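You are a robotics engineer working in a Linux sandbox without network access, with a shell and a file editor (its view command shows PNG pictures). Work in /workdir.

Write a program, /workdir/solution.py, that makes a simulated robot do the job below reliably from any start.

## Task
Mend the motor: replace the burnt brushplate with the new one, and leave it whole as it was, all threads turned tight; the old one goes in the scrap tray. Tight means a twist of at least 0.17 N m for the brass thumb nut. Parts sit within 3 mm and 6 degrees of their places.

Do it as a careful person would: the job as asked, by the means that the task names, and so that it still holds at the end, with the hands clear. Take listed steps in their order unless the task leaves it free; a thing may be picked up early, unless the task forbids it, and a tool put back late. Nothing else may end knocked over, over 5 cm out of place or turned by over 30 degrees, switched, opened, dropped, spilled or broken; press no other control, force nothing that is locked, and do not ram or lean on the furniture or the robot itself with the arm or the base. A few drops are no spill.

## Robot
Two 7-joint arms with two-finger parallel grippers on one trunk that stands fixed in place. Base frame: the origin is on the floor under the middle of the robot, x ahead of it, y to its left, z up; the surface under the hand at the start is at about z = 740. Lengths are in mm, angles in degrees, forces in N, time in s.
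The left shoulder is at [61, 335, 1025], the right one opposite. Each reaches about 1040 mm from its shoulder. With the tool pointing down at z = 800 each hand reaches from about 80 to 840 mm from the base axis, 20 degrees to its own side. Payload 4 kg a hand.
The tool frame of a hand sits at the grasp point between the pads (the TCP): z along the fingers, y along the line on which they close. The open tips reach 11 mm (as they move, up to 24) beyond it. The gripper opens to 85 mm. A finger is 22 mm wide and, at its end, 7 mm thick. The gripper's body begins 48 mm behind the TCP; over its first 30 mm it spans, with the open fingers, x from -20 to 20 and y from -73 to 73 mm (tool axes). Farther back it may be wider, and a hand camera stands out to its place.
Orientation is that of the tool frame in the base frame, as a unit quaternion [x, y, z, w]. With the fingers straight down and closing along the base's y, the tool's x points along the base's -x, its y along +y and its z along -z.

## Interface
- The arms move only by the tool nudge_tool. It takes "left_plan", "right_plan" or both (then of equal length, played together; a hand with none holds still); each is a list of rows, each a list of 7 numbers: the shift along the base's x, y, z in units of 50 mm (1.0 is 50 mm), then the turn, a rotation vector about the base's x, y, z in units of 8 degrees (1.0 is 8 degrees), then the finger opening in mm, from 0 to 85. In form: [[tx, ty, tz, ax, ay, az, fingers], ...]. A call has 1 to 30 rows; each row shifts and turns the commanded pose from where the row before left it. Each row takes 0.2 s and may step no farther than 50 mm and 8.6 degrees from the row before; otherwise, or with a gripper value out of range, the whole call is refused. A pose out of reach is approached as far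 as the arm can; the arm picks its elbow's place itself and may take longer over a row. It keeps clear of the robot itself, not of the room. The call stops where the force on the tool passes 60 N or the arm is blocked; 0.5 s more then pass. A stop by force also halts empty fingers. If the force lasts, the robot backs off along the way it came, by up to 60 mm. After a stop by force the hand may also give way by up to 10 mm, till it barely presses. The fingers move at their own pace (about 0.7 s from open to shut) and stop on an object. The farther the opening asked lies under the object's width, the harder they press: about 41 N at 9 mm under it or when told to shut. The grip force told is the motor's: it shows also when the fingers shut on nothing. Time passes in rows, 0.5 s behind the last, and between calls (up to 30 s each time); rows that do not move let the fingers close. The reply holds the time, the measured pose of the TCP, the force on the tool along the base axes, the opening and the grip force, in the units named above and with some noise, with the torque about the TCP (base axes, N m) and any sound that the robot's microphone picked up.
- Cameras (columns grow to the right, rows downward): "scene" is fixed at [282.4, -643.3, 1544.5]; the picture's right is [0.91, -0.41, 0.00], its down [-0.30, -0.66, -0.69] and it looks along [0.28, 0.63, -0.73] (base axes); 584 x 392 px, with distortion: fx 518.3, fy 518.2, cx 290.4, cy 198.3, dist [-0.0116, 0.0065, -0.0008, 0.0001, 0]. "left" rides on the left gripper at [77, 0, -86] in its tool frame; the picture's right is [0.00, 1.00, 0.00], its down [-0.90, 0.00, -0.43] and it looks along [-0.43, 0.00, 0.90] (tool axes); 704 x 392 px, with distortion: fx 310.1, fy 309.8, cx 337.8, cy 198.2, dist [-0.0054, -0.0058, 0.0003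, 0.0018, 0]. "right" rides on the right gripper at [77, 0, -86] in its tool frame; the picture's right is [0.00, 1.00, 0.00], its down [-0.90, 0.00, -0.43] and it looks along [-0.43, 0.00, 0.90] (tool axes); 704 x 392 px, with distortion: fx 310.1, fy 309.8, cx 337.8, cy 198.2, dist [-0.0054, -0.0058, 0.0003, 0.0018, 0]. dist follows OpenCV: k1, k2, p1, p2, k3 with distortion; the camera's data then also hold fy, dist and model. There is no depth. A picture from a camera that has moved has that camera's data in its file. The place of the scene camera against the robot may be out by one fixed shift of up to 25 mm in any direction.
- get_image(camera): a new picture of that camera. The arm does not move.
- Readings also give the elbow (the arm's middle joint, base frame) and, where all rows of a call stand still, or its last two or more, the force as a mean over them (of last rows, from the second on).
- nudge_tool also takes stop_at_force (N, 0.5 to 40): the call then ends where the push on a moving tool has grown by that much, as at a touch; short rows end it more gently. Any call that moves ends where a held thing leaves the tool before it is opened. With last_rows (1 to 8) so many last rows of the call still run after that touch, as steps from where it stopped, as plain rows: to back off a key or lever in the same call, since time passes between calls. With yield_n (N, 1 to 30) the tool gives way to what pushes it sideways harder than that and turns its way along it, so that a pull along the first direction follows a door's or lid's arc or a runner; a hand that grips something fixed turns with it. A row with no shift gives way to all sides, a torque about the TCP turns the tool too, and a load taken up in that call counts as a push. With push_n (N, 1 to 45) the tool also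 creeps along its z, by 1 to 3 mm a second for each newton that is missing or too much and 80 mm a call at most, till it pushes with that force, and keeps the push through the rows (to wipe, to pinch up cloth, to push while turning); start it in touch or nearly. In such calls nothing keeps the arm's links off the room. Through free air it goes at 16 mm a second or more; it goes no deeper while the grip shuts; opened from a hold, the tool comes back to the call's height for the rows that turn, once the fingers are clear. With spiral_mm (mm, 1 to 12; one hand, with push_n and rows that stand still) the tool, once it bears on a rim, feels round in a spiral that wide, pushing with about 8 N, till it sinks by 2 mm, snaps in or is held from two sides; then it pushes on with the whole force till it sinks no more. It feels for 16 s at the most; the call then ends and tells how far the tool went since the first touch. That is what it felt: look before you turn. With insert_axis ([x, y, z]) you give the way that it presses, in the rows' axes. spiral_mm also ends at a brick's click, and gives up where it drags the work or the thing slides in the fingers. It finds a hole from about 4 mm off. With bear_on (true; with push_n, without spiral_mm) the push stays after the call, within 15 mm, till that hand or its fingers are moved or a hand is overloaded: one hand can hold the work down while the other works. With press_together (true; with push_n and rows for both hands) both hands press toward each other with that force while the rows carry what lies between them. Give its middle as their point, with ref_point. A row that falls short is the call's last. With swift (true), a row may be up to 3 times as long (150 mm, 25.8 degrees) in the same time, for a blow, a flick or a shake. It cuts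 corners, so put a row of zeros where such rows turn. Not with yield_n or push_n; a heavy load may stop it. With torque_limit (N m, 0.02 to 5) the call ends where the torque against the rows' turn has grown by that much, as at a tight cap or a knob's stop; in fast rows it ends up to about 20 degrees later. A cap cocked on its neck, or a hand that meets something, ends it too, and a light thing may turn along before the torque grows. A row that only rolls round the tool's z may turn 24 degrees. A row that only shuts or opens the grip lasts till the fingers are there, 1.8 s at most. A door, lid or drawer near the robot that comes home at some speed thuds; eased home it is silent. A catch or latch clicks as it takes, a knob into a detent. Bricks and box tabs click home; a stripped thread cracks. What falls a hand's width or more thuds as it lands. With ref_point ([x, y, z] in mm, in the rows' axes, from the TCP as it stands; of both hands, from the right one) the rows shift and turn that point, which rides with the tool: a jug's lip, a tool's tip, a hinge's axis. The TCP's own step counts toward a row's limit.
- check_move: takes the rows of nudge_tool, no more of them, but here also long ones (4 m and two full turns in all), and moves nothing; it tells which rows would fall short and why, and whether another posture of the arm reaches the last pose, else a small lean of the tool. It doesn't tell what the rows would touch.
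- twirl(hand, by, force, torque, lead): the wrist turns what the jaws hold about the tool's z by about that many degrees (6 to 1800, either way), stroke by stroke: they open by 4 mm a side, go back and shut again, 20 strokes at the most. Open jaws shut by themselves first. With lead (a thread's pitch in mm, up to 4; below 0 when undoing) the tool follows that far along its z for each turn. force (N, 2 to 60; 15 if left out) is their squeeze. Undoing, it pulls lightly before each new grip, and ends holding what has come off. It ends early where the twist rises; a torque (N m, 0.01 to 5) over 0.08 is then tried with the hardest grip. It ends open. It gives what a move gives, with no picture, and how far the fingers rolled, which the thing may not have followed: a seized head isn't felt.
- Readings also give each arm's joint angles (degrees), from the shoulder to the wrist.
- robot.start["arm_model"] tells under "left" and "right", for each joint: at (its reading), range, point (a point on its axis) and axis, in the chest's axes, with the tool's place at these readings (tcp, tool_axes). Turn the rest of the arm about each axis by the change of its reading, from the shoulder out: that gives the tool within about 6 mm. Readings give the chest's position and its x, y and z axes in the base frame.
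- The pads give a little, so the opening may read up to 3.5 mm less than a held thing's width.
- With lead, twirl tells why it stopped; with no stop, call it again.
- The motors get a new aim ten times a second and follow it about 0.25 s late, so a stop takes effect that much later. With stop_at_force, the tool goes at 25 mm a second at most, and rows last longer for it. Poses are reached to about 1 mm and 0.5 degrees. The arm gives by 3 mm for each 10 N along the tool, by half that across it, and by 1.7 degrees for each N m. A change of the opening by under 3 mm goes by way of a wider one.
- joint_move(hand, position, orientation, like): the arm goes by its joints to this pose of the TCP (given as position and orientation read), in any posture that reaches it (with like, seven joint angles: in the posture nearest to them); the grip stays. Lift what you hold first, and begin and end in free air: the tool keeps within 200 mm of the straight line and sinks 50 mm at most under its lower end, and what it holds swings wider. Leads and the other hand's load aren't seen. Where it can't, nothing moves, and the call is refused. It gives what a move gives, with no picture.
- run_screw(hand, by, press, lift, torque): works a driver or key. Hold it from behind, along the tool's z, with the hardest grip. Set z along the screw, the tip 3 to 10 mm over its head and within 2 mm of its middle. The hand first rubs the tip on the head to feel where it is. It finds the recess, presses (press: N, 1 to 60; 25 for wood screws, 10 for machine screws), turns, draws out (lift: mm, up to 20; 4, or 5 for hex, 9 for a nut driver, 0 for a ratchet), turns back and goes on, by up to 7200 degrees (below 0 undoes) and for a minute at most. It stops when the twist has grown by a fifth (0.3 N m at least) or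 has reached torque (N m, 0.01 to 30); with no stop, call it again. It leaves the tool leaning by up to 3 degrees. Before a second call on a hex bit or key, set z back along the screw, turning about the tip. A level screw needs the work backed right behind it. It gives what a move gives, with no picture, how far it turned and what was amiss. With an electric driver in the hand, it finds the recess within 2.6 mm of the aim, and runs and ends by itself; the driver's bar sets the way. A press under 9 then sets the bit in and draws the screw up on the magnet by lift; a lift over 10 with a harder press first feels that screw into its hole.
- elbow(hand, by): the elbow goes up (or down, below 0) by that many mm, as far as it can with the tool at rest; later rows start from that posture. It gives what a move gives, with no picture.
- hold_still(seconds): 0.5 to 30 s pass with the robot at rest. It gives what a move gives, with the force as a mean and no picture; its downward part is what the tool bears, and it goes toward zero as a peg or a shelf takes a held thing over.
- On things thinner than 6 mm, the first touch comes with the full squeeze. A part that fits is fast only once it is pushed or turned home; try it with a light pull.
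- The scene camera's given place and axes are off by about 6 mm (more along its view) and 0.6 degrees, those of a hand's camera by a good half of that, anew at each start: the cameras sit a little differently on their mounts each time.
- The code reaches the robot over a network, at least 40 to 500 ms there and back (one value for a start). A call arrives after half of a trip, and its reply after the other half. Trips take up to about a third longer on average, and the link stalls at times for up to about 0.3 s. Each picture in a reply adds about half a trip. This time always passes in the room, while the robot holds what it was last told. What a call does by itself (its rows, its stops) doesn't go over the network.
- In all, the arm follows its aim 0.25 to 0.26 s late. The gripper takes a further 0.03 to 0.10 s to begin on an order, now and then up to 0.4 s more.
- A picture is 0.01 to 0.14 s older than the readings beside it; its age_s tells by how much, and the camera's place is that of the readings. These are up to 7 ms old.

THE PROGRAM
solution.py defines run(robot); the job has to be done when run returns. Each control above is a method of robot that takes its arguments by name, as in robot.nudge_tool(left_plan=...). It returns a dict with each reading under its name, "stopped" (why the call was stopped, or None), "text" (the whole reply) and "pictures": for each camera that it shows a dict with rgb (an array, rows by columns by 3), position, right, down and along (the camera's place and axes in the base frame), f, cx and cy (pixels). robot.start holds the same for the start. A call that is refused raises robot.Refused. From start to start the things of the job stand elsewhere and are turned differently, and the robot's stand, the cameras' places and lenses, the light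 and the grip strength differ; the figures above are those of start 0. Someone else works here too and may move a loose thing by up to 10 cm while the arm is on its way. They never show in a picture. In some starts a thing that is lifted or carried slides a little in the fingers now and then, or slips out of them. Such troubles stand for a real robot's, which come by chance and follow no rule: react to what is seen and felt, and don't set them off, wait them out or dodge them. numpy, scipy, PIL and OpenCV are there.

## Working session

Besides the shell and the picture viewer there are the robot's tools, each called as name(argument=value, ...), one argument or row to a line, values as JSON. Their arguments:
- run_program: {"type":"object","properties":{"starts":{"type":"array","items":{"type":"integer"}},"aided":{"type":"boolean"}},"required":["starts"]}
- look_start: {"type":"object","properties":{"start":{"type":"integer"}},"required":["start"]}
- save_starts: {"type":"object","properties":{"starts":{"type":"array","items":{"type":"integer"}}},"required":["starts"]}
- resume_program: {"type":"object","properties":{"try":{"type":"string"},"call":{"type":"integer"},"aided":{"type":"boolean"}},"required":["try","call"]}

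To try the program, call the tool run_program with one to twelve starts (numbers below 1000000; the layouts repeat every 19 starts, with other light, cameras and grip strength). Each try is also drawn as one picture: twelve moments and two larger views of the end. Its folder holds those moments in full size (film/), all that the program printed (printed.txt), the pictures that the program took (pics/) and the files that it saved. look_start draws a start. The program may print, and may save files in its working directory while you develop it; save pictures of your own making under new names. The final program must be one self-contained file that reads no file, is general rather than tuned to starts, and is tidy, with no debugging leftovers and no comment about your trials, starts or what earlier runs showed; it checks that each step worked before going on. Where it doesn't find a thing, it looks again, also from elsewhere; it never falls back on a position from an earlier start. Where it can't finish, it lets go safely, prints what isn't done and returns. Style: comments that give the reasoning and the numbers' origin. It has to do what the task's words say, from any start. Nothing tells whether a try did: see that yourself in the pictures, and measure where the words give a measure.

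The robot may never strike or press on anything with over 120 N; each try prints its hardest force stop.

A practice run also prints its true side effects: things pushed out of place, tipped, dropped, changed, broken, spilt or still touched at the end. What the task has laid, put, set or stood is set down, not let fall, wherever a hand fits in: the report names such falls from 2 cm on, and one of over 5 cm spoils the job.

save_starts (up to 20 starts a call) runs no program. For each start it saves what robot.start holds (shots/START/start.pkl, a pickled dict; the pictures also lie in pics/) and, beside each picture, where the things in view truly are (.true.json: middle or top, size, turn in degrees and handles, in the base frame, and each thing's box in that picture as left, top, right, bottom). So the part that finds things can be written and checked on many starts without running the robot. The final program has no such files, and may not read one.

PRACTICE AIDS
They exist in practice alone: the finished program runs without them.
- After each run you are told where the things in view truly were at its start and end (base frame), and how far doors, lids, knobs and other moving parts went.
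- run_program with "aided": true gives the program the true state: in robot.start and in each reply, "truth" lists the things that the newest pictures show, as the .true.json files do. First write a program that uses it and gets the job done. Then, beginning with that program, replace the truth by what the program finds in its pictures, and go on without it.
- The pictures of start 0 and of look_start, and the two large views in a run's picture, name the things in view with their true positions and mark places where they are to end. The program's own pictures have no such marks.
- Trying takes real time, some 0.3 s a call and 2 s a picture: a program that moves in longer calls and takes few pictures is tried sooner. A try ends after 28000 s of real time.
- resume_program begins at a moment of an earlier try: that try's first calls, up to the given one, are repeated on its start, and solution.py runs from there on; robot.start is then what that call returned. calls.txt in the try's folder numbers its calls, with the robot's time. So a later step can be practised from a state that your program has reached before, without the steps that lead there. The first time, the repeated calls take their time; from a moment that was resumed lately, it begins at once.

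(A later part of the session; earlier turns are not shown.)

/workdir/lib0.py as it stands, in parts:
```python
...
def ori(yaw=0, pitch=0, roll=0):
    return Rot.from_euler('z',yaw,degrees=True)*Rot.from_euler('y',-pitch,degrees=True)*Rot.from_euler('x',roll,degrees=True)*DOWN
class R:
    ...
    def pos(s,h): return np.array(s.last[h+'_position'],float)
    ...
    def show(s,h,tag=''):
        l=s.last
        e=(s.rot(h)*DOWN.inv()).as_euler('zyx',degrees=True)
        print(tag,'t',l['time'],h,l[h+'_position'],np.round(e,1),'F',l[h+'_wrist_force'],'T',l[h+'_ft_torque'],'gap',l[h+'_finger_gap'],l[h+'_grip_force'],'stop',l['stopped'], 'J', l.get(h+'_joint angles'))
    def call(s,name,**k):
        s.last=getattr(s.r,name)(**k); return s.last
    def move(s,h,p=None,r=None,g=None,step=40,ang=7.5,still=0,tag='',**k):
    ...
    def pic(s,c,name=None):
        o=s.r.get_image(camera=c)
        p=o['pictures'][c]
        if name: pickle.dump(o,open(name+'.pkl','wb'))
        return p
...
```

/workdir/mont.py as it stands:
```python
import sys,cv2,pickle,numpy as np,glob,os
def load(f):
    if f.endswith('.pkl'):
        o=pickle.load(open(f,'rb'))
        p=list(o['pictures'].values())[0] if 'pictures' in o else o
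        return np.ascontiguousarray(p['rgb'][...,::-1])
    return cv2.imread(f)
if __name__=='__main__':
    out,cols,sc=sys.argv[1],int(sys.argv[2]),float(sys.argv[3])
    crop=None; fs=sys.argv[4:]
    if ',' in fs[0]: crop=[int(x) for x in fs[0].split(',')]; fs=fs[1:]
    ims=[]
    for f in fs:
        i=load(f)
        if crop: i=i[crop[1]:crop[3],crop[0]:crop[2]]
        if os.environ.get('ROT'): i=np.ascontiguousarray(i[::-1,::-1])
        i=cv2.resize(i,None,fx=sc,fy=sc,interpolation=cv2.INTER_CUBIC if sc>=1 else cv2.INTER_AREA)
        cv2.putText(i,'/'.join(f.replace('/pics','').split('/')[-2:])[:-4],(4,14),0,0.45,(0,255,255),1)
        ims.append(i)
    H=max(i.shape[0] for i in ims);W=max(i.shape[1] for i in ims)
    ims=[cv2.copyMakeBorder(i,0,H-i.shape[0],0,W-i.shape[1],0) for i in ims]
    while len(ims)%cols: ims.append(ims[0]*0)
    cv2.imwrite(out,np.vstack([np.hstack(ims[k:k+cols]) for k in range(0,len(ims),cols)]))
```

View /workdir/v/a.png

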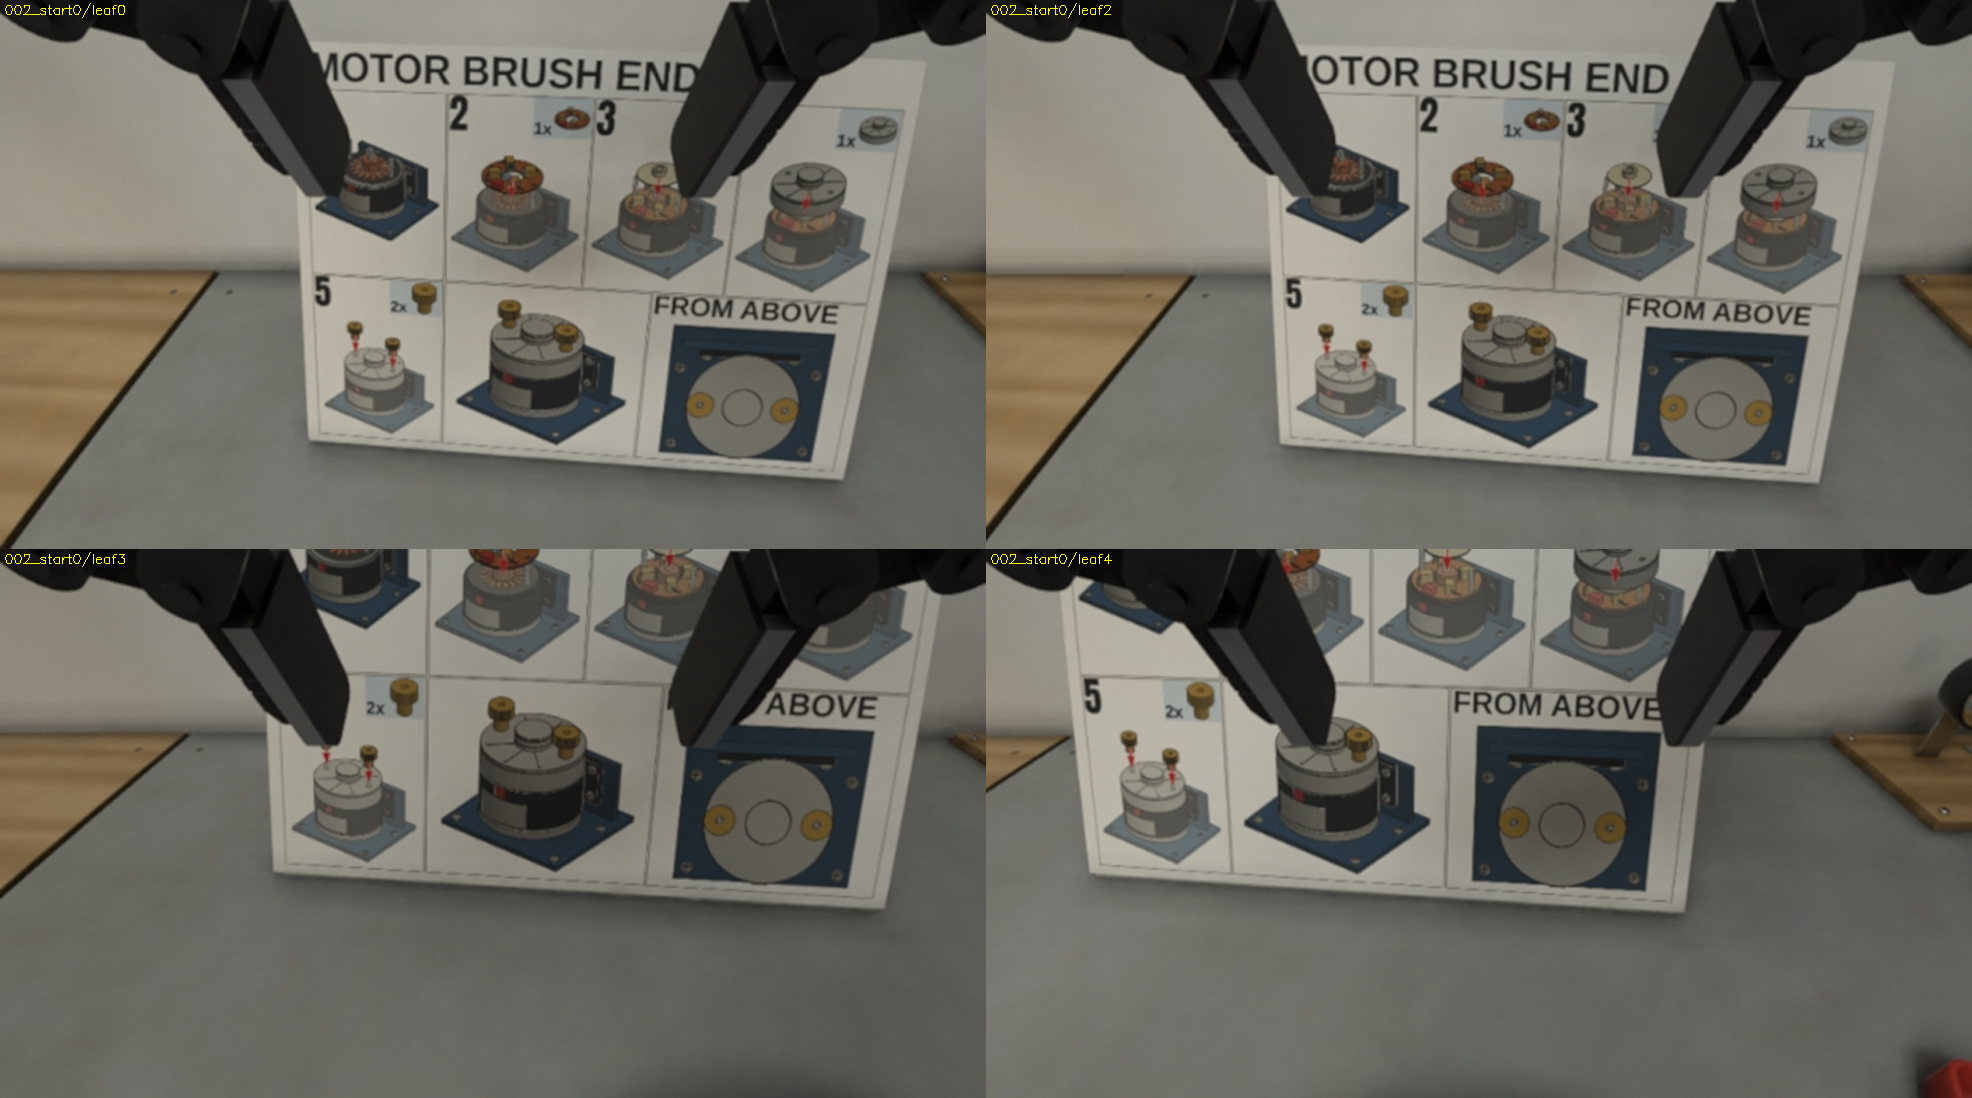

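View /workdir/v/b.png

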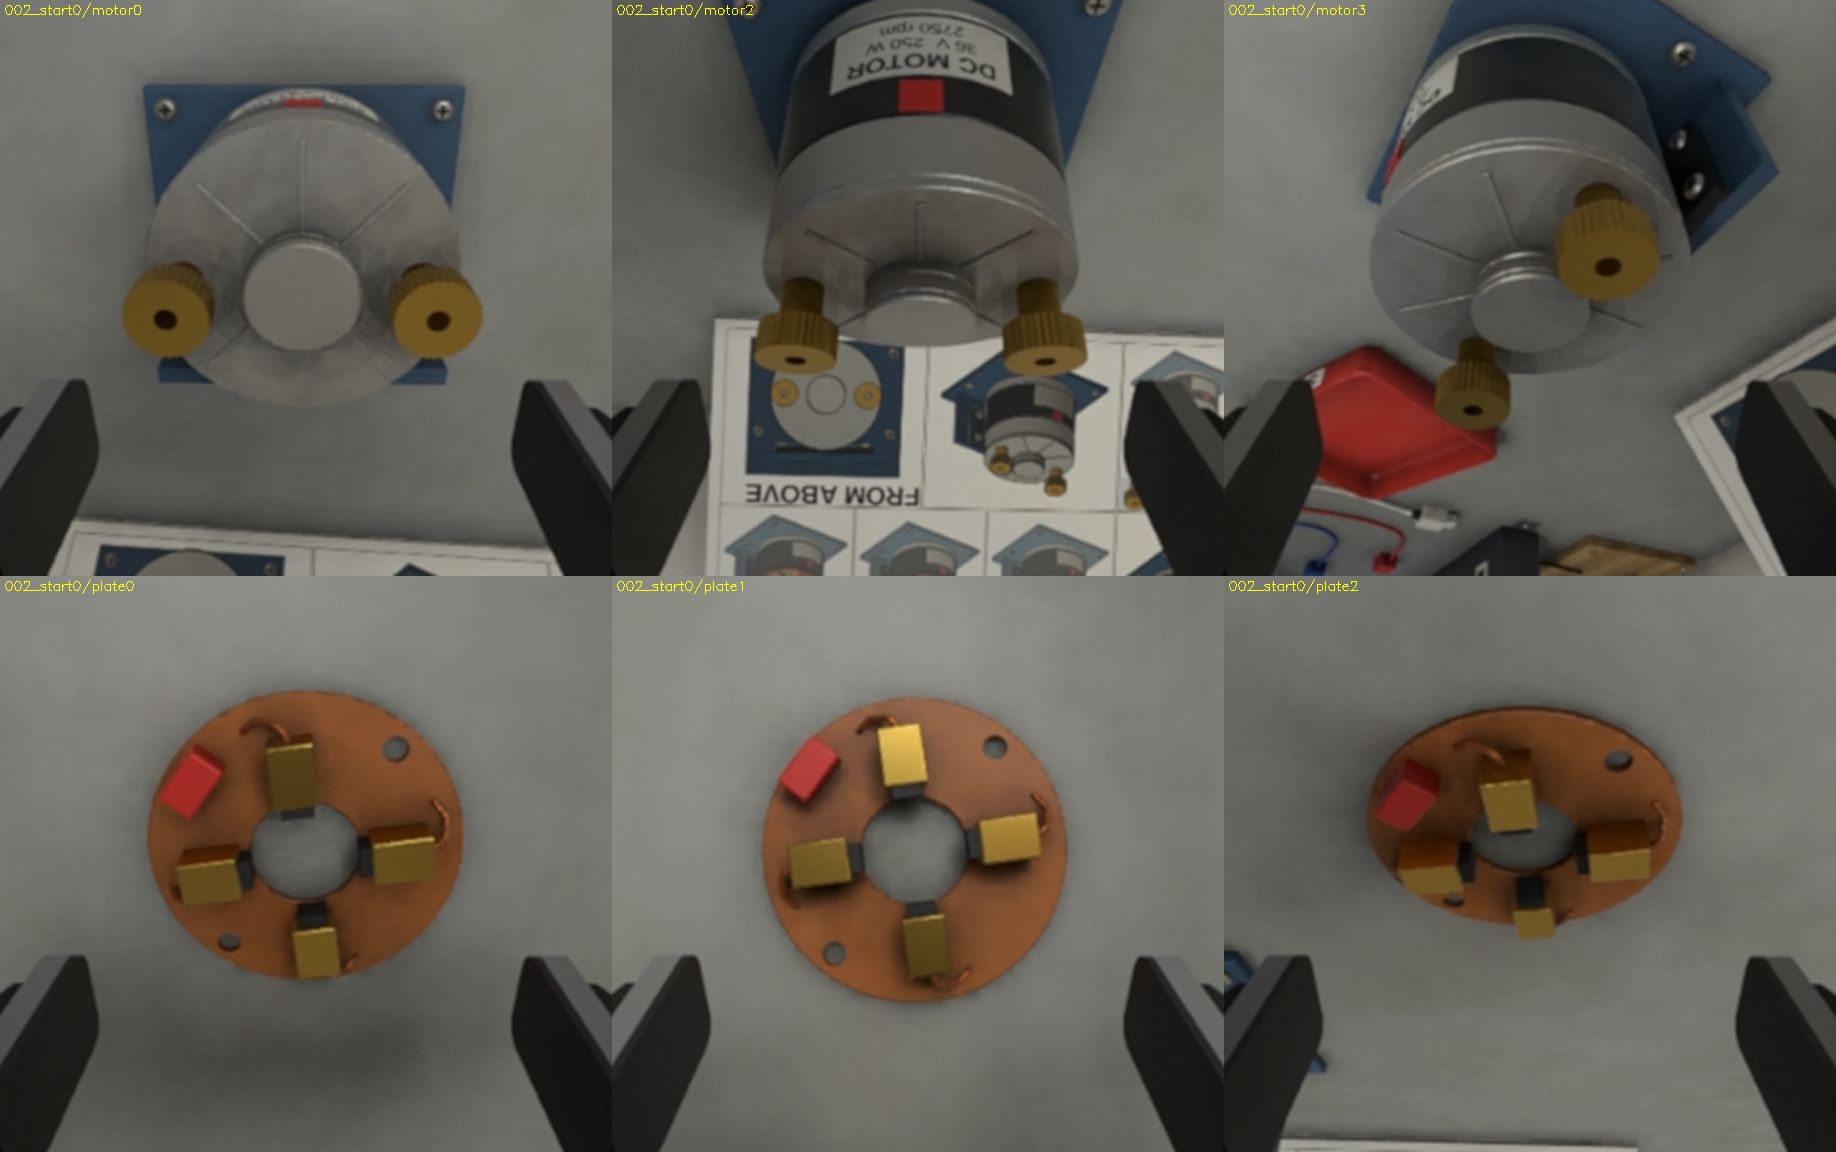

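```bash
cd /workdir; cat > body.py <<'EOF'
def txt(b):
    print('   TXT', [l for l in b.last['text'].split('\n') if not l.startswith(('left_','right_','chest','time'))])
def truth(b):
    for t in b.last.get('truth',[]):
        if 'centre' in t and 'loom' not in t['name'] and 'leaf' not in t['name'] and 'tray' not in t['name']: print('      ',t['name'],t['centre'],t['size'],t['yaw'],t['tilt'],t['foot_top_z'])
def run(robot):
    b=R(robot); h='right'
    b.move('left',[400,380,1050],ori())
    b.move(h,[480,-150,800],ori())
    for g in [85,68,50,31,25,12,0]:
        b.move(h,[480,-150,772],ori(),g=g,still=4)
        b.move(h,[480,-150,742],ori(),step=2,stop_at_force=3,tag=f'touch {g}'); txt(b)
        b.call('hold_still',seconds=0.6); b.show(h,'  held')
    b.move(h,[480,-150,930],ori(),g=40)
    b.move(h,[635,-88,930],ori(30))
    b.pic(h,'n0')
    b.move(h,[635,-88,890],ori(30),still=2)
    b.move(h,[635,-88,876],ori(30),still=2)
    b.pic(h,'n1')
    for i in range(3):
        b.call('twirl',hand=h,by=-720,force=30,lead=-1.0); b.show(h,'twirl'); txt(b)
        b.pic(h,f'n{i+2}'); truth(b)
        if b.last[h+'_grip_force']>3: break
EOF
cat lib0.py body.py > solution.py
```

```text
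(no output)
```

run_program(
  starts=[0],
  aided=true,
)

```text
start 0: the program ran to its end; ended at 269 s after 35 calls; force stops 0; side effects: none; picture: runs/003_start0/film.png
truly, at the start (base frame, mm): new brushplate middle [519.0, 130.0, 747.0], turned -38.0 degrees; motor end cover middle [635.0, -50.0, 831.0], turned -90.0 degrees; brass thumb nut middle [635.0, -12.0, 850.0], turned -90.0 degrees; brass thumb nut middle [635.0, -88.0, 850.0], turned -90.0 degrees; scrap tray top [656.0, -320.0, 744.0], turned -116.0 degrees
truly, at the end (base frame, mm): new brushplate middle [519.0, 130.0, 747.0], turned -38.0 degrees; motor end cover middle [635.0, -50.0, 831.0], turned -90.0 degrees; brass thumb nut middle [635.0, -12.0, 850.0], turned -90.0 degrees; brass thumb nut middle [635.0, -88.0, 856.0], turned -101.0 degrees; scrap tray top [656.0, -320.0, 744.0], turned -116.0 degrees; scrap tray middle [656.0, -320.0, 752.0], turned -116.0 degrees; motor leaflet middle [959.0, 1.0, 873.0], turned -95.0 degrees; white loom plug middle [769.0, -460.0, 748.0], turned -90.0 degrees
79.6, -150.3, 764.0] [ 0.1  0.  -0. ] F [-0.4, 1.5, 0.1] T [0.0, 0.01, -0.01] gap 0.0 32.4 stop None J [2.7, 47.4, -31.7, 103.4, 37.1, 40.0, 124.6]
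 t 48.7 right [480.3, -150.1, 928.3] [ 0.  -0.3  0.1] F [0.0, -0.3, -0.1] T [-0.01, 0.01, 0.0] gap 39.8 0.0 stop None J [-4.6, 33.3, -43.2, 93.9, 25.1, 62.6, 134.4]
 t 50.8 right [634.0, -86.2, 929.4] [29.8  0.1 -0.3] F [0.2, 0.5, 0.9] T [0.03, 0.01, 0.02] gap 39.8 0.0 stop None J [7.4, 55.3, -44.4, 51.5, 35.5, 84.2, 169.0]
 t 52.9 right [636.2, -88.0, 889.6] [29.8  0.1  0.2] F [-1.1, 0.8, -0.4] T [0.05, -0.01, -0.02] gap 39.8 0.0 stop None J [6.2, 57.1, -43.8, 55.8, 36.2, 78.5, 167.9]
 t 54.4 right [635.1, -88.2, 876.0] [30.3 -0.1  0.1] F [0.4, -0.4, -0.6] T [0.0, -0.03, -0.03] gap 39.8 0.0 stop None J [5.9, 57.7, -43.6, 57.3, 36.7, 76.7, 167.8]
twirl t 125.5 right [635.0, -88.0, 878.2] [19.9 -0.   0.6] F [-0.8, 0.4, -1.3] T [0.0, 0.03, 0.0] gap 38.0 0.1 stop None J [6.7, 56.6, -40.3, 57.5, 33.3, 75.6, 159.2]
   TXT ['fingers rolled: -710.0', 'strokes: 5']
       new brushplate [519.0, 130.0, 747.0] [87.0, 87.0, 15.0] -38.0 0 [740.0, 755.0]
       motor end cover [635.0, -50.0, 831.0] [101.0, 101.0, 39.0] -90.0 0 [812.0, 851.0]
       brass thumb nut [635.0, -12.0, 850.0] [25.0, 25.0, 26.0] -90.0 0 [837.0, 863.0]
       brass thumb nut [635.0, -88.0, 852.0] [25.0, 25.0, 26.0] -100.0 0 [839.0, 865.0]
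twirl t 197.1 right [634.5, -87.9, 879.7] [19.9  0.3 -0.1] F [0.3, 0.7, -0.6] T [0.02, 0.02, -0.01] gap 38.0 0.1 stop None J [7.5, 56.5, -39.3, 56.7, 32.7, 76.5, 159.5]
   TXT ['fingers rolled: -720.0', 'strokes: 5']
       new brushplate [519.0, 130.0, 747.0] [87.0, 87.0, 15.0] -38.0 0 [740.0, 755.0]
       motor end cover [635.0, -50.0, 831.0] [101.0, 101.0, 39.0] -90.0 0 [812.0, 851.0]
       brass thumb nut [635.0, -12.0, 850.0] [25.0, 25.0, 26.0] -90.0 0 [837.0, 863.0]
       brass thumb nut [635.0, -88.0, 854.0] [25.0, 25.0, 26.0] -101.0 0 [841.0, 867.0]
twirl t 268.0 right [635.3, -87.4, 882.2] [20.  -0.3 -0.5] F [0.0, -0.6, 1.0] T [0.03, 0.0, 0.01] gap 38.0 0.1 stop None J [8.1, 56.1, -38.4, 56.7, 32.7, 76.4, 159.4]
   TXT ['fingers rolled: -720.0', 'strokes: 5']
       new brushplate [519.0, 130.0, 747.0] [87.0, 87.0, 15.0] -38.0 0 [740.0, 755.0]
       motor end cover [635.0, -50.0, 831.0] [101.0, 101.0, 39.0] -90.0 0 [812.0, 851.0]
       brass thumb nut [635.0, -12.0, 850.0] [25.0, 25.0, 26.0] -90.0 0 [837.0, 863.0]
       brass thumb nut [635.0, -88.0, 856.0] [25.0, 25.0, 26.0] -101.0 0 [843.0, 869.0]
```

```bash
cd /workdir; D=runs/003_start0; grep -E "touch|held|TXT" $D/printed.txt | cut -c1-200 | head -22; python3 mont.py v/a.png 3 1.5 150,100,530,392 $D/n[014].pkl; tail -8 $D/calls.txt
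```

```text
touch 85 t 11.2 right [478.9, -150.8, 750.6] [ 0.  0. -0.] F [0.2, 1.0, 0.5] T [0.0, 0.02, -0.01] gap 85.4 0.2 stop stopped in row 13 (right hand): the force on the tool changed by as much as was aske
   TXT ["right joints allow a turn about the tool's z of: [360.0, -70.0]", "stopped in row 13 (right hand): the force on the tool changed by as much as was asked; the commanded pose now lies on the ro
  held t 12.7 right [479.1, -150.9, 750.6] [ 0.  0. -0.] F [-0.2, 0.1, 1.0] T [-0.01, 0.0, 0.01] gap 85.4 0.4 stop None J [3.7, 48.5, -30.0, 103.8, 37.5, 37.9, 124.3]
touch 68 t 17.3 right [480.2, -149.9, 756.7] [ 0.  0. -0.] F [-0.1, 0.3, 0.5] T [-0.03, 0.0, -0.01] gap 68.5 0.0 stop stopped in row 9 (right hand): the force on the tool changed by as much as was ask
   TXT ["right joints allow a turn about the tool's z of: [360.0, -70.0]", "stopped in row 9 (right hand): the force on the tool changed by as much as was asked; the commanded pose now lies on the row
  held t 18.8 right [480.3, -150.0, 756.7] [ 0.  0. -0.] F [-0.1, 0.1, -0.3] T [-0.01, 0.01, -0.01] gap 68.5 0.1 stop None J [3.3, 48.1, -30.7, 103.4, 37.2, 39.0, 124.6]
touch 50 t 23.1 right [480.7, -150.2, 760.9] [ 0.  0. -0.] F [0.4, 0.0, 0.1] T [0.0, -0.01, -0.03] gap 50.4 0.3 stop stopped in row 7 (right hand): the force on the tool changed by as much as was aske
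   TXT ["right joints allow a turn about the tool's z of: [360.0, -70.0]", "stopped in row 7 (right hand): the force on the tool changed by as much as was asked; the commanded pose now lies on the row
  held t 24.5 right [480.8, -150.1, 760.9] [ 0.  0. -0.] F [0.2, -0.3, -0.4] T [0.03, 0.01, 0.0] gap 50.4 0.2 stop None J [3.0, 47.8, -31.2, 103.2, 36.9, 39.6, 124.9]
touch 31 t 28.6 right [480.0, -150.2, 763.1] [ 0.1  0.1 -0. ] F [-0.1, -0.2, -0.7] T [-0.04, 0.01, -0.02] gap 31.2 0.0 stop stopped in row 6 (right hand): the force on the tool changed by as much as w
   TXT ["right joints allow a turn about the tool's z of: [360.0, -70.0]", "stopped in row 6 (right hand): the force on the tool changed by as much as was asked; the commanded pose now lies on the row
  held t 30.1 right [480.2, -150.2, 763.1] [ 0.1  0.1 -0. ] F [-0.5, 0.1, 0.2] T [0.01, 0.0, 0.0] gap 31.2 0.2 stop None J [2.8, 47.5, -31.5, 103.2, 36.8, 40.0, 124.9]
touch 25 t 34.2 right [479.1, -149.6, 763.9] [-0.5  0.  -0. ] F [0.7, 0.5, 0.3] T [0.01, 0.02, -0.01] gap 24.7 0.0 stop stopped in row 7 (right hand): the force on the tool changed by as much as was a
   TXT ["right joints allow a turn about the tool's z of: [360.0, -70.0]", "stopped in row 7 (right hand): the force on the tool changed by as much as was asked; the commanded pose now lies on the row
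  held t 35.7 right [479.1, -149.7, 763.9] [-0.5  0.  -0. ] F [0.3, -0.2, 0.4] T [0.0, 0.0, -0.01] gap 24.7 0.2 stop None J [2.9, 47.3, -31.4, 103.5, 36.8, 39.8, 124.3]
touch 12 t 39.7 right [480.6, -150.5, 764.4] [ 0.1  0.  -0. ] F [0.7, 0.6, -0.4] T [0.03, 0.02, -0.02] gap 11.8 0.0 stop stopped in row 6 (right hand): the force on the tool changed by as much as was 
   TXT ["right joints allow a turn about the tool's z of: [360.0, -70.0]", "stopped in row 6 (right hand): the force on the tool changed by as much as was asked; the commanded pose now lies on the row
  held t 41.1 right [480.7, -150.5, 764.4] [ 0.1  0.  -0. ] F [0.6, 0.0, 0.7] T [-0.03, -0.02, 0.04] gap 11.8 0.1 stop None J [2.6, 47.5, -31.7, 103.2, 36.9, 40.1, 124.9]
touch 0 t 45.2 right [479.7, -150.2, 764.0] [ 0.1  0.  -0. ] F [0.0, -0.3, -0.2] T [0.0, 0.02, -0.02] gap 0.0 32.7 stop stopped in row 7 (right hand): the force on the tool changed by as much as was a
   TXT ["right joints allow a turn about the tool's z of: [360.0, -70.0]", "stopped in row 7 (right hand): the force on the tool changed by as much as was asked; the commanded pose now lies on the row
  held t 46.7 right [479.6, -150.3, 764.0] [ 0.1  0.  -0. ] F [-0.4, 1.5, 0.1] T [0.0, 0.01, -0.01] gap 0.0 32.4 stop None J [2.7, 47.4, -31.7, 103.4, 37.1, 40.0, 124.6]
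   TXT ['fingers rolled: -710.0', 'strokes: 5']
28 54.4 s nudge_tool
29 54.8 s get_image
30 125.5 s twirl
31 125.8 s get_image
32 197.1 s twirl
33 197.4 s get_image
34 268.0 s twirl
35 268.3 s get_image
```

View /workdir/v/a.png

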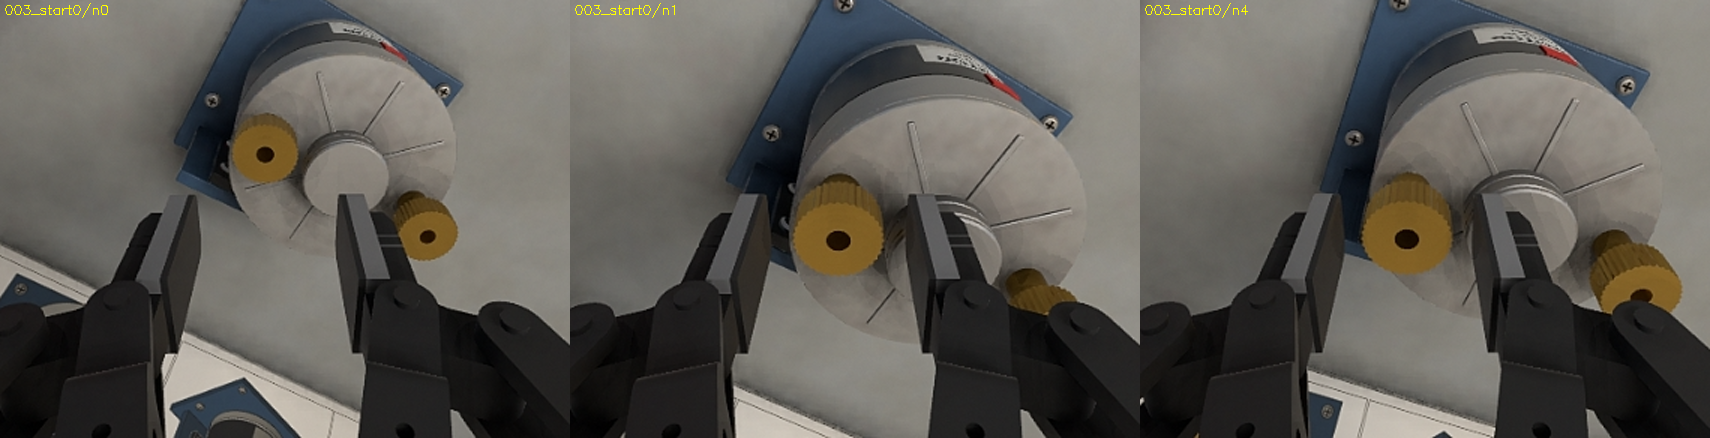

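```bash
cd /workdir; cat >> lib0.py <<'EOF'
def txt(b):
    print('   TXT', [l for l in b.last['text'].split('\n') if not l.startswith(('left_','right_','chest','time'))])
def truth(b):
    for t in b.last.get('truth',[]):
        if 'centre' in t and 'loom' not in t['name'] and 'leaf' not in t['name'] and 'tray' not in t['name']: print('      ',t['name'],t['centre'],t['size'],t['yaw'],t['tilt'],t['foot_top_z'])
EOF
cat > body.py <<'EOF'
import time
def run(robot):
    b=R(robot); h='right'
    for i in range(6):
        t0=time.time()
        b.call('twirl',hand=h,by=-720,force=30,lead=-1.0); b.show(h,'twirl'); txt(b); print(time.time()-t0)
        b.pic(h,f'n{i+2}'); truth(b)
        if b.last[h+'_grip_force']>3: break
    b.move(h,b.pos(h)+[0,0,30],g=15,step=5); txt(b)
    b.pic(h,'held'); truth(b)
EOF
cat lib0.py body.py > solution.py
```

```text
(no output)
```

resume_program(
  try="003_start0",
  call=35,
  aided=true,
)

```text
start 0: the program ran to its end; ended at 531 s after 10 calls; force stops 0; side effects: none; picture: runs/004_start0/film.png
truly, at the start (base frame, mm): new brushplate middle [519.0, 130.0, 747.0], turned -38.0 degrees; motor end cover middle [635.0, -50.0, 831.0], turned -90.0 degrees; brass thumb nut middle [635.0, -12.0, 850.0], turned -90.0 degrees; brass thumb nut middle [635.0, -88.0, 850.0], turned -90.0 degrees; scrap tray top [656.0, -320.0, 744.0], turned -116.0 degrees
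truly, at the end (base frame, mm): new brushplate middle [519.0, 130.0, 747.0], turned -38.0 degrees; motor end cover middle [635.0, -50.0, 831.0], turned -90.0 degrees; brass thumb nut middle [635.0, -12.0, 850.0], turned -90.0 degrees; brass thumb nut middle [635.0, -88.0, 856.0], turned 81.0 degrees; scrap tray top [656.0, -320.0, 744.0], turned -116.0 degrees; scrap tray middle [656.0, -320.0, 752.0], turned -116.0 degrees; motor leaflet middle [959.0, 1.0, 873.0], turned -95.0 degrees; white loom plug middle [769.0, -460.0, 748.0], turned -90.0 degrees
slip, at about 0.57 N m J [20.2, 50.7, -6.8, 57.1, 6.2, 72.4, 21.6]
   TXT ['fingers rolled: -394.0', 'strokes: 10', 'stopped: it turns too hard, or the strokes slip, at about 0.57 N m']
101.63611602783203
       new brushplate [519.0, 130.0, 747.0] [87.0, 87.0, 15.0] -38.0 0 [740.0, 755.0]
       motor end cover [635.0, -50.0, 831.0] [101.0, 101.0, 39.0] -90.0 0 [812.0, 851.0]
       brass thumb nut [635.0, -12.0, 850.0] [25.0, 25.0, 26.0] -90.0 0 [837.0, 863.0]
       brass thumb nut [635.0, -88.0, 856.0] [25.0, 25.0, 26.0] 78.0 0 [843.0, 869.0]
twirl t 471.7 right [635.0, -87.4, 889.2] [-131.2   -0.9   -0.7] F [0.0, -0.5, 0.0] T [0.01, -0.01, 0.02] gap 37.7 0.2 stop it turns too hard, or the strokes slip, at about 0.57 N m J [20.3, 50.3, -7.0, 57.9, 6.8, 71.6, 22.0]
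   TXT ['fingers rolled: -214.0', 'strokes: 6', 'stopped: it turns too hard, or the strokes slip, at about 0.57 N m']
57.14553356170654
       new brushplate [519.0, 130.0, 747.0] [87.0, 87.0, 15.0] -38.0 0 [740.0, 755.0]
       motor end cover [635.0, -50.0, 831.0] [101.0, 101.0, 39.0] -90.0 0 [812.0, 851.0]
       brass thumb nut [635.0, -12.0, 850.0] [25.0, 25.0, 26.0] -90.0 0 [837.0, 863.0]
       brass thumb nut [635.0, -88.0, 856.0] [25.0, 25.0, 26.0] 77.0 0 [843.0, 869.0]
twirl t 527.9 right [633.3, -86.9, 892.9] [-154.8   -0.3   -1.3] F [-0.3, -0.9, -0.4] T [0.01, -0.02, 0.0] gap 0.0 32.7 stop the grip shut on nothing J [22.8, 50.3, -1.6, 56.7, 2.6, 73.4, 0.6]
   TXT ['fingers rolled: -206.0', 'strokes: 5', 'stopped: the grip shut on nothing']
68.44358801841736
       new brushplate [519.0, 130.0, 747.0] [87.0, 87.0, 15.0] -38.0 0 [740.0, 755.0]
       motor end cover [635.0, -50.0, 831.0] [101.0, 101.0, 39.0] -90.0 0 [812.0, 851.0]
       brass thumb nut [635.0, -12.0, 850.0] [25.0, 25.0, 26.0] -90.0 0 [837.0, 863.0]
       brass thumb nut [635.0, -88.0, 856.0] [25.0, 25.0, 26.0] 81.0 0 [843.0, 869.0]
 t 530.6 right [633.4, -86.0, 922.5] [-154.8   -0.3   -1.3] F [-0.3, 0.6, 0.1] T [0.01, -0.01, -0.02] gap 14.6 0.0 stop None J [22.9, 49.1, -1.6, 53.5, 2.6, 77.7, 0.6]
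   TXT ["right joints allow a turn about the tool's z of: [200.0, -190.0]"]
       new brushplate [519.0, 130.0, 747.0] [87.0, 87.0, 15.0] -38.0 0 [740.0, 755.0]
       motor end cover [635.0, -50.0, 831.0] [101.0, 101.0, 39.0] -90.0 0 [812.0, 851.0]
       brass thumb nut [635.0, -12.0, 850.0] [25.0, 25.0, 26.0] -90.0 0 [837.0, 863.0]
       brass thumb nut [635.0, -88.0, 856.0] [25.0, 25.0, 26.0] 81.0 0 [843.0, 869.0]
```

```bash
cd /workdir; D=$(ls -d runs/* | tail -1); echo $D; cat $D/printed.txt | cut -c1-260
```

```text
runs/004_start0
twirl t 340.5 right [634.8, -87.6, 885.7] [-1.321e+02 -1.000e-01 -6.000e-01] F [0.1, 0.2, 1.0] T [0.03, -0.02, 0.03] gap 37.9 0.2 stop it turns too hard, or the strokes slip, at about 0.55 N m J [20.3, 51.0, -6.5, 56.9, 6.0, 72.5, 21.7]
   TXT ['fingers rolled: -360.0', 'strokes: 8', 'stopped: it turns too hard, or the strokes slip, at about 0.55 N m']
96.71957159042358
       new brushplate [519.0, 130.0, 747.0] [87.0, 87.0, 15.0] -38.0 0 [740.0, 755.0]
       motor end cover [635.0, -50.0, 831.0] [101.0, 101.0, 39.0] -90.0 0 [812.0, 851.0]
       brass thumb nut [635.0, -12.0, 850.0] [25.0, 25.0, 26.0] -90.0 0 [837.0, 863.0]
       brass thumb nut [635.0, -88.0, 856.0] [25.0, 25.0, 26.0] 78.0 0 [843.0, 869.0]
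twirl t 422.9 right [635.0, -87.4, 888.0] [-132.    -0.3   -0.7] F [0.3, 0.2, 0.2] T [-0.01, -0.02, 0.0] gap 37.9 0.0 stop it turns too hard, or the strokes slip, at about 0.57 N m J [20.2, 50.7, -6.8, 57.1, 6.2, 72.4, 21.6]
   TXT ['fingers rolled: -394.0', 'strokes: 10', 'stopped: it turns too hard, or the strokes slip, at about 0.57 N m']
101.63611602783203
       new brushplate [519.0, 130.0, 747.0] [87.0, 87.0, 15.0] -38.0 0 [740.0, 755.0]
       motor end cover [635.0, -50.0, 831.0] [101.0, 101.0, 39.0] -90.0 0 [812.0, 851.0]
       brass thumb nut [635.0, -12.0, 850.0] [25.0, 25.0, 26.0] -90.0 0 [837.0, 863.0]
       brass thumb nut [635.0, -88.0, 856.0] [25.0, 25.0, 26.0] 78.0 0 [843.0, 869.0]
twirl t 471.7 right [635.0, -87.4, 889.2] [-131.2   -0.9   -0.7] F [0.0, -0.5, 0.0] T [0.01, -0.01, 0.02] gap 37.7 0.2 stop it turns too hard, or the strokes slip, at about 0.57 N m J [20.3, 50.3, -7.0, 57.9, 6.8, 71.6, 22.0]
   TXT ['fingers rolled: -214.0', 'strokes: 6', 'stopped: it turns too hard, or the strokes slip, at about 0.57 N m']
57.14553356170654
       new brushplate [519.0, 130.0, 747.0] [87.0, 87.0, 15.0] -38.0 0 [740.0, 755.0]
       motor end cover [635.0, -50.0, 831.0] [101.0, 101.0, 39.0] -90.0 0 [812.0, 851.0]
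       brass thumb nut [635.0, -12.0, 850.0] [25.0, 25.0, 26.0] -90.0 0 [837.0, 863.0]
       brass thumb nut [635.0, -88.0, 856.0] [25.0, 25.0, 26.0] 77.0 0 [843.0, 869.0]
twirl t 527.9 right [633.3, -86.9, 892.9] [-154.8   -0.3   -1.3] F [-0.3, -0.9, -0.4] T [0.01, -0.02, 0.0] gap 0.0 32.7 stop the grip shut on nothing J [22.8, 50.3, -1.6, 56.7, 2.6, 73.4, 0.6]
   TXT ['fingers rolled: -206.0', 'strokes: 5', 'stopped: the grip shut on nothing']
68.44358801841736
       new brushplate [519.0, 130.0, 747.0] [87.0, 87.0, 15.0] -38.0 0 [740.0, 755.0]
       motor end cover [635.0, -50.0, 831.0] [101.0, 101.0, 39.0] -90.0 0 [812.0, 851.0]
       brass thumb nut [635.0, -12.0, 850.0] [25.0, 25.0, 26.0] -90.0 0 [837.0, 863.0]
       brass thumb nut [635.0, -88.0, 856.0] [25.0, 25.0, 26.0] 81.0 0 [843.0, 869.0]
 t 530.6 right [633.4, -86.0, 922.5] [-154.8   -0.3   -1.3] F [-0.3, 0.6, 0.1] T [0.01, -0.01, -0.02] gap 14.6 0.0 stop None J [22.9, 49.1, -1.6, 53.5, 2.6, 77.7, 0.6]
   TXT ["right joints allow a turn about the tool's z of: [200.0, -190.0]"]
       new brushplate [519.0, 130.0, 747.0] [87.0, 87.0, 15.0] -38.0 0 [740.0, 755.0]
       motor end cover [635.0, -50.0, 831.0] [101.0, 101.0, 39.0] -90.0 0 [812.0, 851.0]
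       brass thumb nut [635.0, -12.0, 850.0] [25.0, 25.0, 26.0] -90.0 0 [837.0, 863.0]
       brass thumb nut [635.0, -88.0, 856.0] [25.0, 25.0, 26.0] 81.0 0 [843.0, 869.0]
```

```bash
cd /workdir; D=runs/004_start0; python3 mont.py v/a.png 3 1.6 150,60,530,352 $D/n[2345].pkl $D/held.pkl; cat $D/calls.txt | tail -12
```

```text
34 264.5 s twirl
35 264.7 s get_image
36 340.5 s twirl
37 340.9 s get_image
38 422.9 s twirl
39 423.3 s get_image
40 471.7 s twirl
41 472.1 s get_image
42 527.9 s twirl
43 528.3 s get_image
44 530.6 s nudge_tool
45 531.0 s get_image
```

View /workdir/v/a.png

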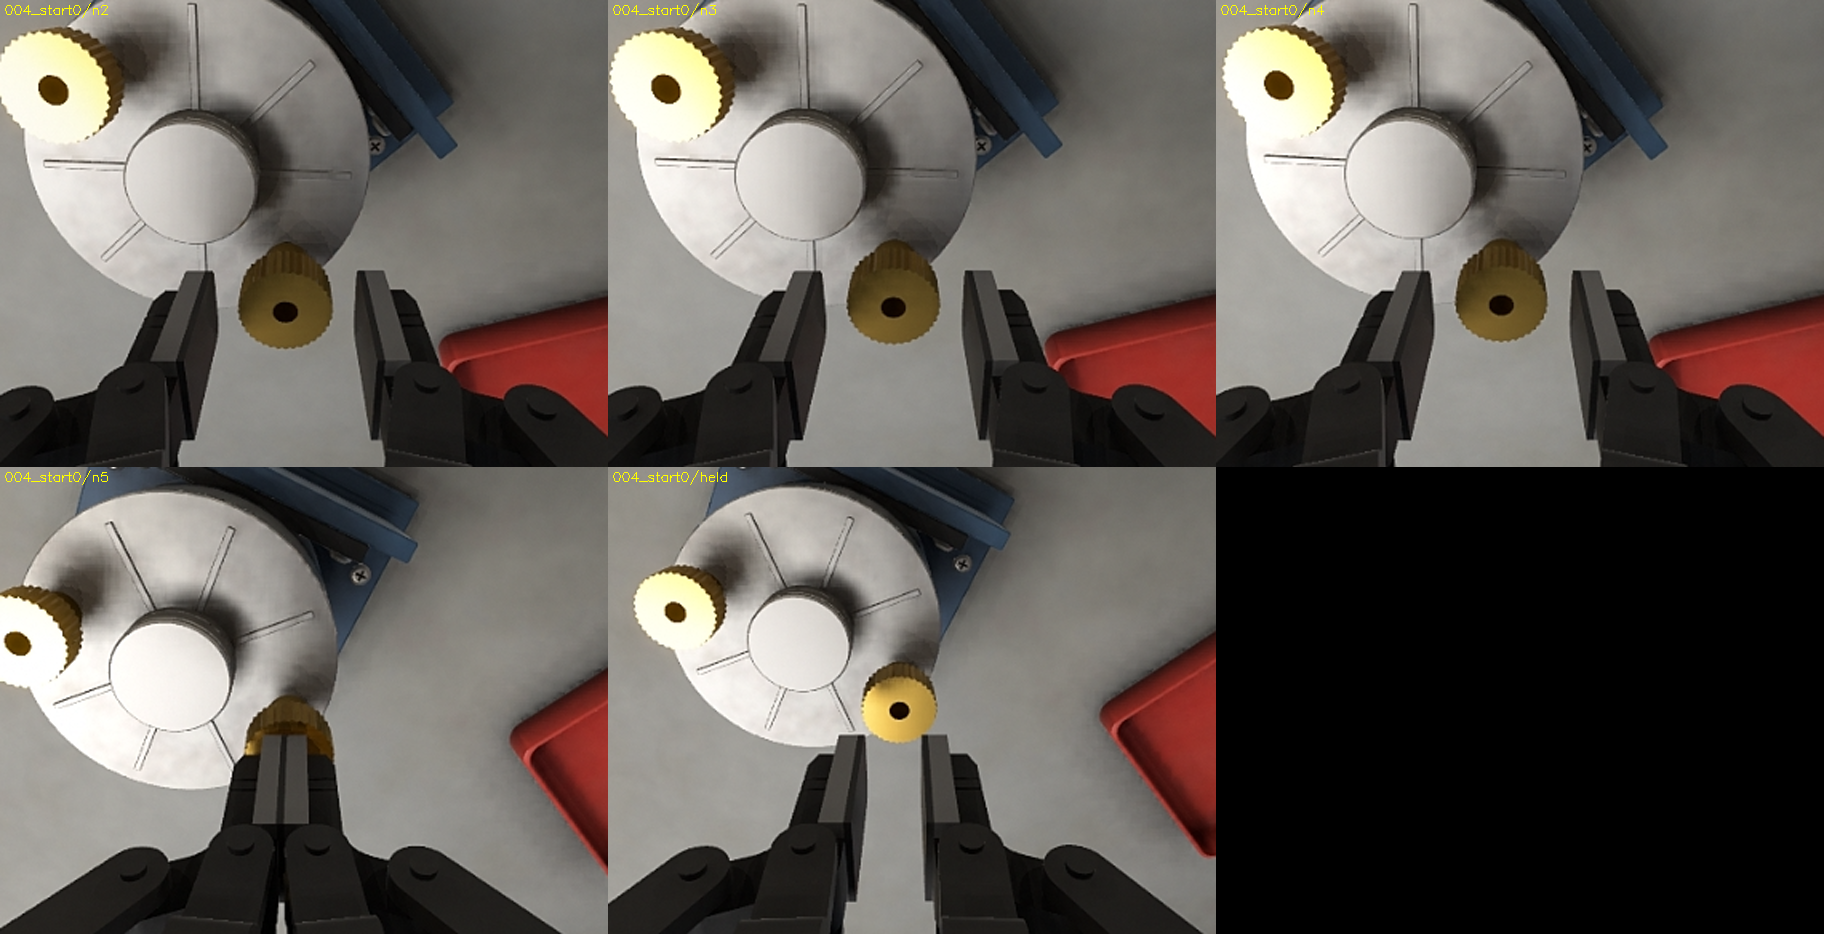

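View /workdir/runs/004_start0/film.png

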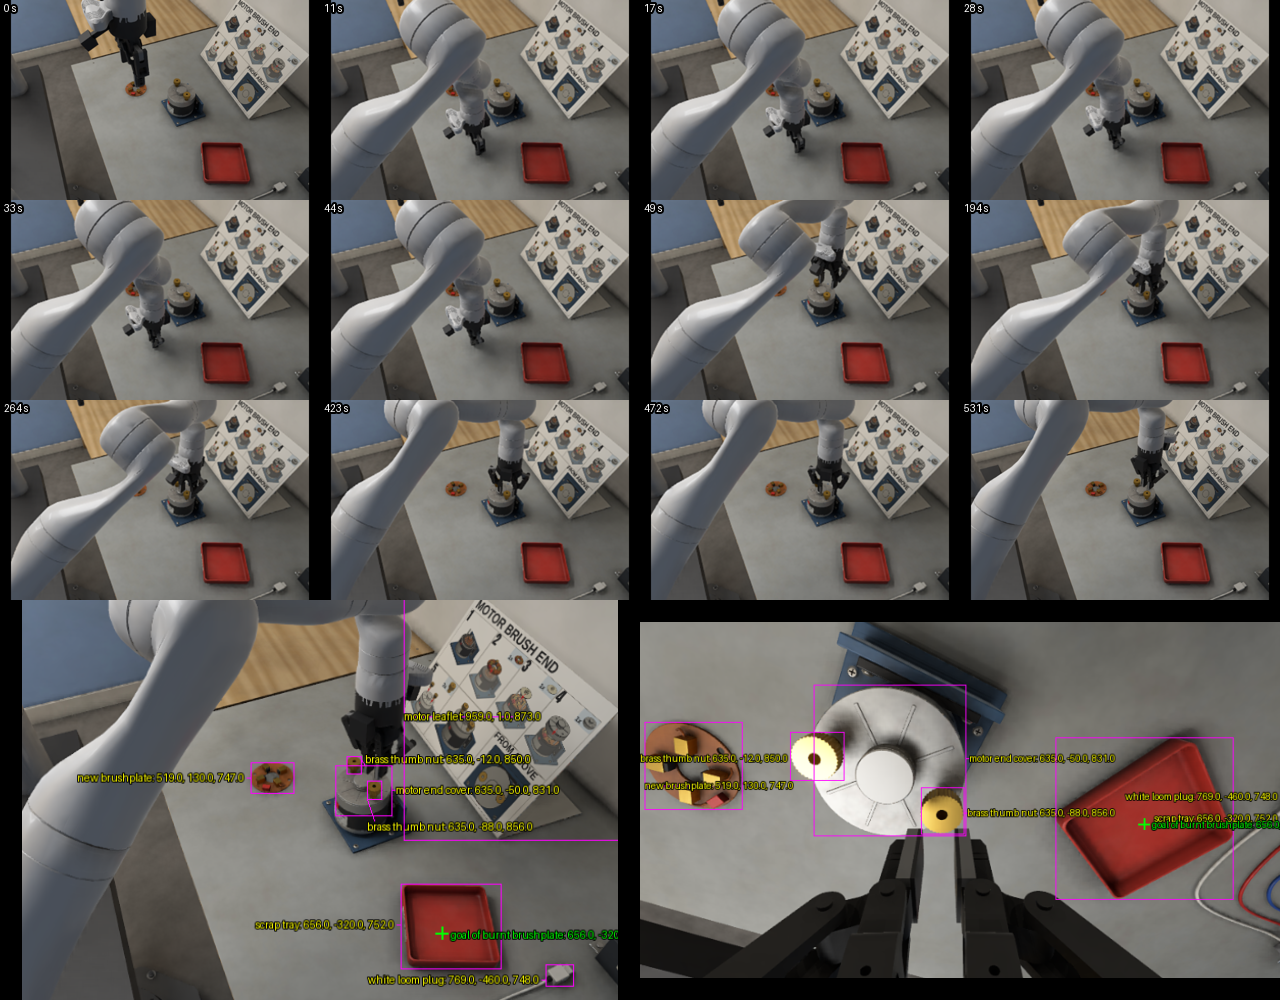

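```bash
cd /workdir; cat >> lib0.py <<'EOF'
def rows(b,h,R_,tag='',**k):
    b.grip[h]=R_[-1][6]
    b.call('nudge_tool',**{h+'_plan':[[x[0]/50,x[1]/50,x[2]/50,x[3]/8,x[4]/8,x[5]/8,x[6]] for x in R_]},**k); b.show(h,tag)
def nut(b,h,name=None):
    b.pic(h,name)
    print('      ',[(t['centre'],t['yaw'],t['tilt']) for t in b.last['truth'] if 'nut' in t['name']])
EOF
sed -i "s/, 'J', l.get(h+'_joint angles'))/, 'J7', l.get(h+'_joint angles')[6])/" lib0.py
cat > body.py <<'EOF'
import time
def run(robot):
    b=R(robot); h='right'
    Z=lambda g,n=3:[[0,0,0,0,0,0,g]]*n
    rows(b,h,[[0,0,0,0,0,-24,38]]*8+Z(38),'back')
    rows(b,h,Z(0,5),'shut')
    z0=b.pos(h)[2]
    for i in range(8):
        rows(b,h,[[0,0,1,0,0,0,0]]*3+Z(0),'pull')
        if b.last[h+'_wrist_force'][2]>-4:
            rows(b,h,[[0,0,1,0,0,0,0]]*3+Z(0),'pull more')
            if b.last[h+'_wrist_force'][2]>-4: print('free?'); break
            rows(b,h,[[0,0,-1,0,0,0,0]]*3+Z(0),'unpull')
        rows(b,h,[[0,0,-1,0,0,0,0]]*3+[[0,0,0.03,0,0,10,0]]*3+Z(0),'turn')
        if i%2: nut(b,h)
    nut(b,h,'end')
    rows(b,h,[[0,0,1,0,0,0,0]]*8+Z(0),'pull',stop_at_force=20)
    nut(b,h,'end2')
EOF
cat lib0.py body.py > solution.py
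```

```text
(no output)
```

resume_program(
  try="003_start0",
  call=35,
  aided=true,
)

```text
start 0: the program ran to its end; ended at 289 s after 11 calls; force stops 0; side effects: mend nut1 is still touched; picture: runs/005_start0/film.png
truly, at the start (base frame, mm): new brushplate middle [519.0, 130.0, 747.0], turned -38.0 degrees; motor end cover middle [635.0, -50.0, 831.0], turned -90.0 degrees; brass thumb nut middle [635.0, -12.0, 850.0], turned -90.0 degrees; brass thumb nut middle [635.0, -88.0, 850.0], turned -90.0 degrees; scrap tray top [656.0, -320.0, 744.0], turned -116.0 degrees
truly, at the end (base frame, mm): new brushplate middle [519.0, 130.0, 747.0], turned -38.0 degrees; motor end cover middle [635.0, -50.0, 831.0], turned -90.0 degrees; brass thumb nut middle [635.0, -12.0, 850.0], turned -90.0 degrees; brass thumb nut middle [635.0, -86.0, 870.0], turned -70.0 degrees; scrap tray top [656.0, -320.0, 744.0], turned -116.0 degrees; scrap tray middle [656.0, -320.0, 752.0], turned -116.0 degrees; motor leaflet middle [959.0, 1.0, 873.0], turned -95.0 degrees; white loom plug middle [769.0, -460.0, 748.0], turned -90.0 degrees
back t 269.2 right [634.2, -87.4, 884.4] [-171.5    0.2    0.7] F [-0.3, -0.1, 0.7] T [0.0, 0.01, 0.04] gap 37.9 0.1 stop None J7 10.8
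shut t 271.4 right [634.4, -87.9, 884.6] [-171.6    0.2    0.7] F [-2.2, -1.8, 0.2] T [0.01, 0.01, -0.01] gap 24.1 41.1 stop None J7 10.7
pull t 273.5 right [634.5, -87.9, 884.6] [-171.6    0.3    0.8] F [-2.2, -1.4, -2.6] T [0.07, 0.01, -0.03] gap 24.1 40.8 stop None J7 10.6
pull more t 275.6 right [634.4, -87.9, 884.7] [-171.6    0.3    0.7] F [-0.5, -3.0, -11.2] T [0.06, 0.06, -0.01] gap 24.1 40.9 stop None J7 10.6
unpull t 277.7 right [634.4, -87.9, 884.7] [-171.5    0.4    0.7] F [-2.6, -3.4, -7.9] T [-0.01, 0.07, -0.02] gap 24.1 40.8 stop None J7 10.5
turn t 280.4 right [635.1, -87.7, 887.4] [-1.417e+02  1.000e-01  6.000e-01] F [-2.7, -1.3, -1.0] T [-0.09, 0.07, -0.01] gap 24.1 40.7 stop None J7 38.5
pull t 282.5 right [635.3, -88.2, 888.0] [-1.417e+02  1.000e-01  7.000e-01] F [-0.7, 0.0, 0.0] T [-0.02, 0.02, 0.0] gap 24.1 41.0 stop None J7 38.4
pull more t 284.6 right [635.6, -87.4, 890.4] [-1.417e+02  1.000e-01  7.000e-01] F [0.0, 0.4, 0.0] T [0.01, -0.03, -0.02] gap 24.1 40.5 stop None J7 38.2
free?
       [([635.0, -12.0, 850.0], -90.0, 0), ([636.0, -87.0, 861.0], -70.0, 1)]
pull t 288.2 right [634.6, -86.9, 898.9] [-1.417e+02  1.000e-01  7.000e-01] F [0.5, -0.5, -0.1] T [-0.01, -0.02, 0.0] gap 24.1 40.8 stop None J7 37.8
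       [([635.0, -12.0, 850.0], -90.0, 0), ([635.0, -86.0, 870.0], -70.0, 1)]
```

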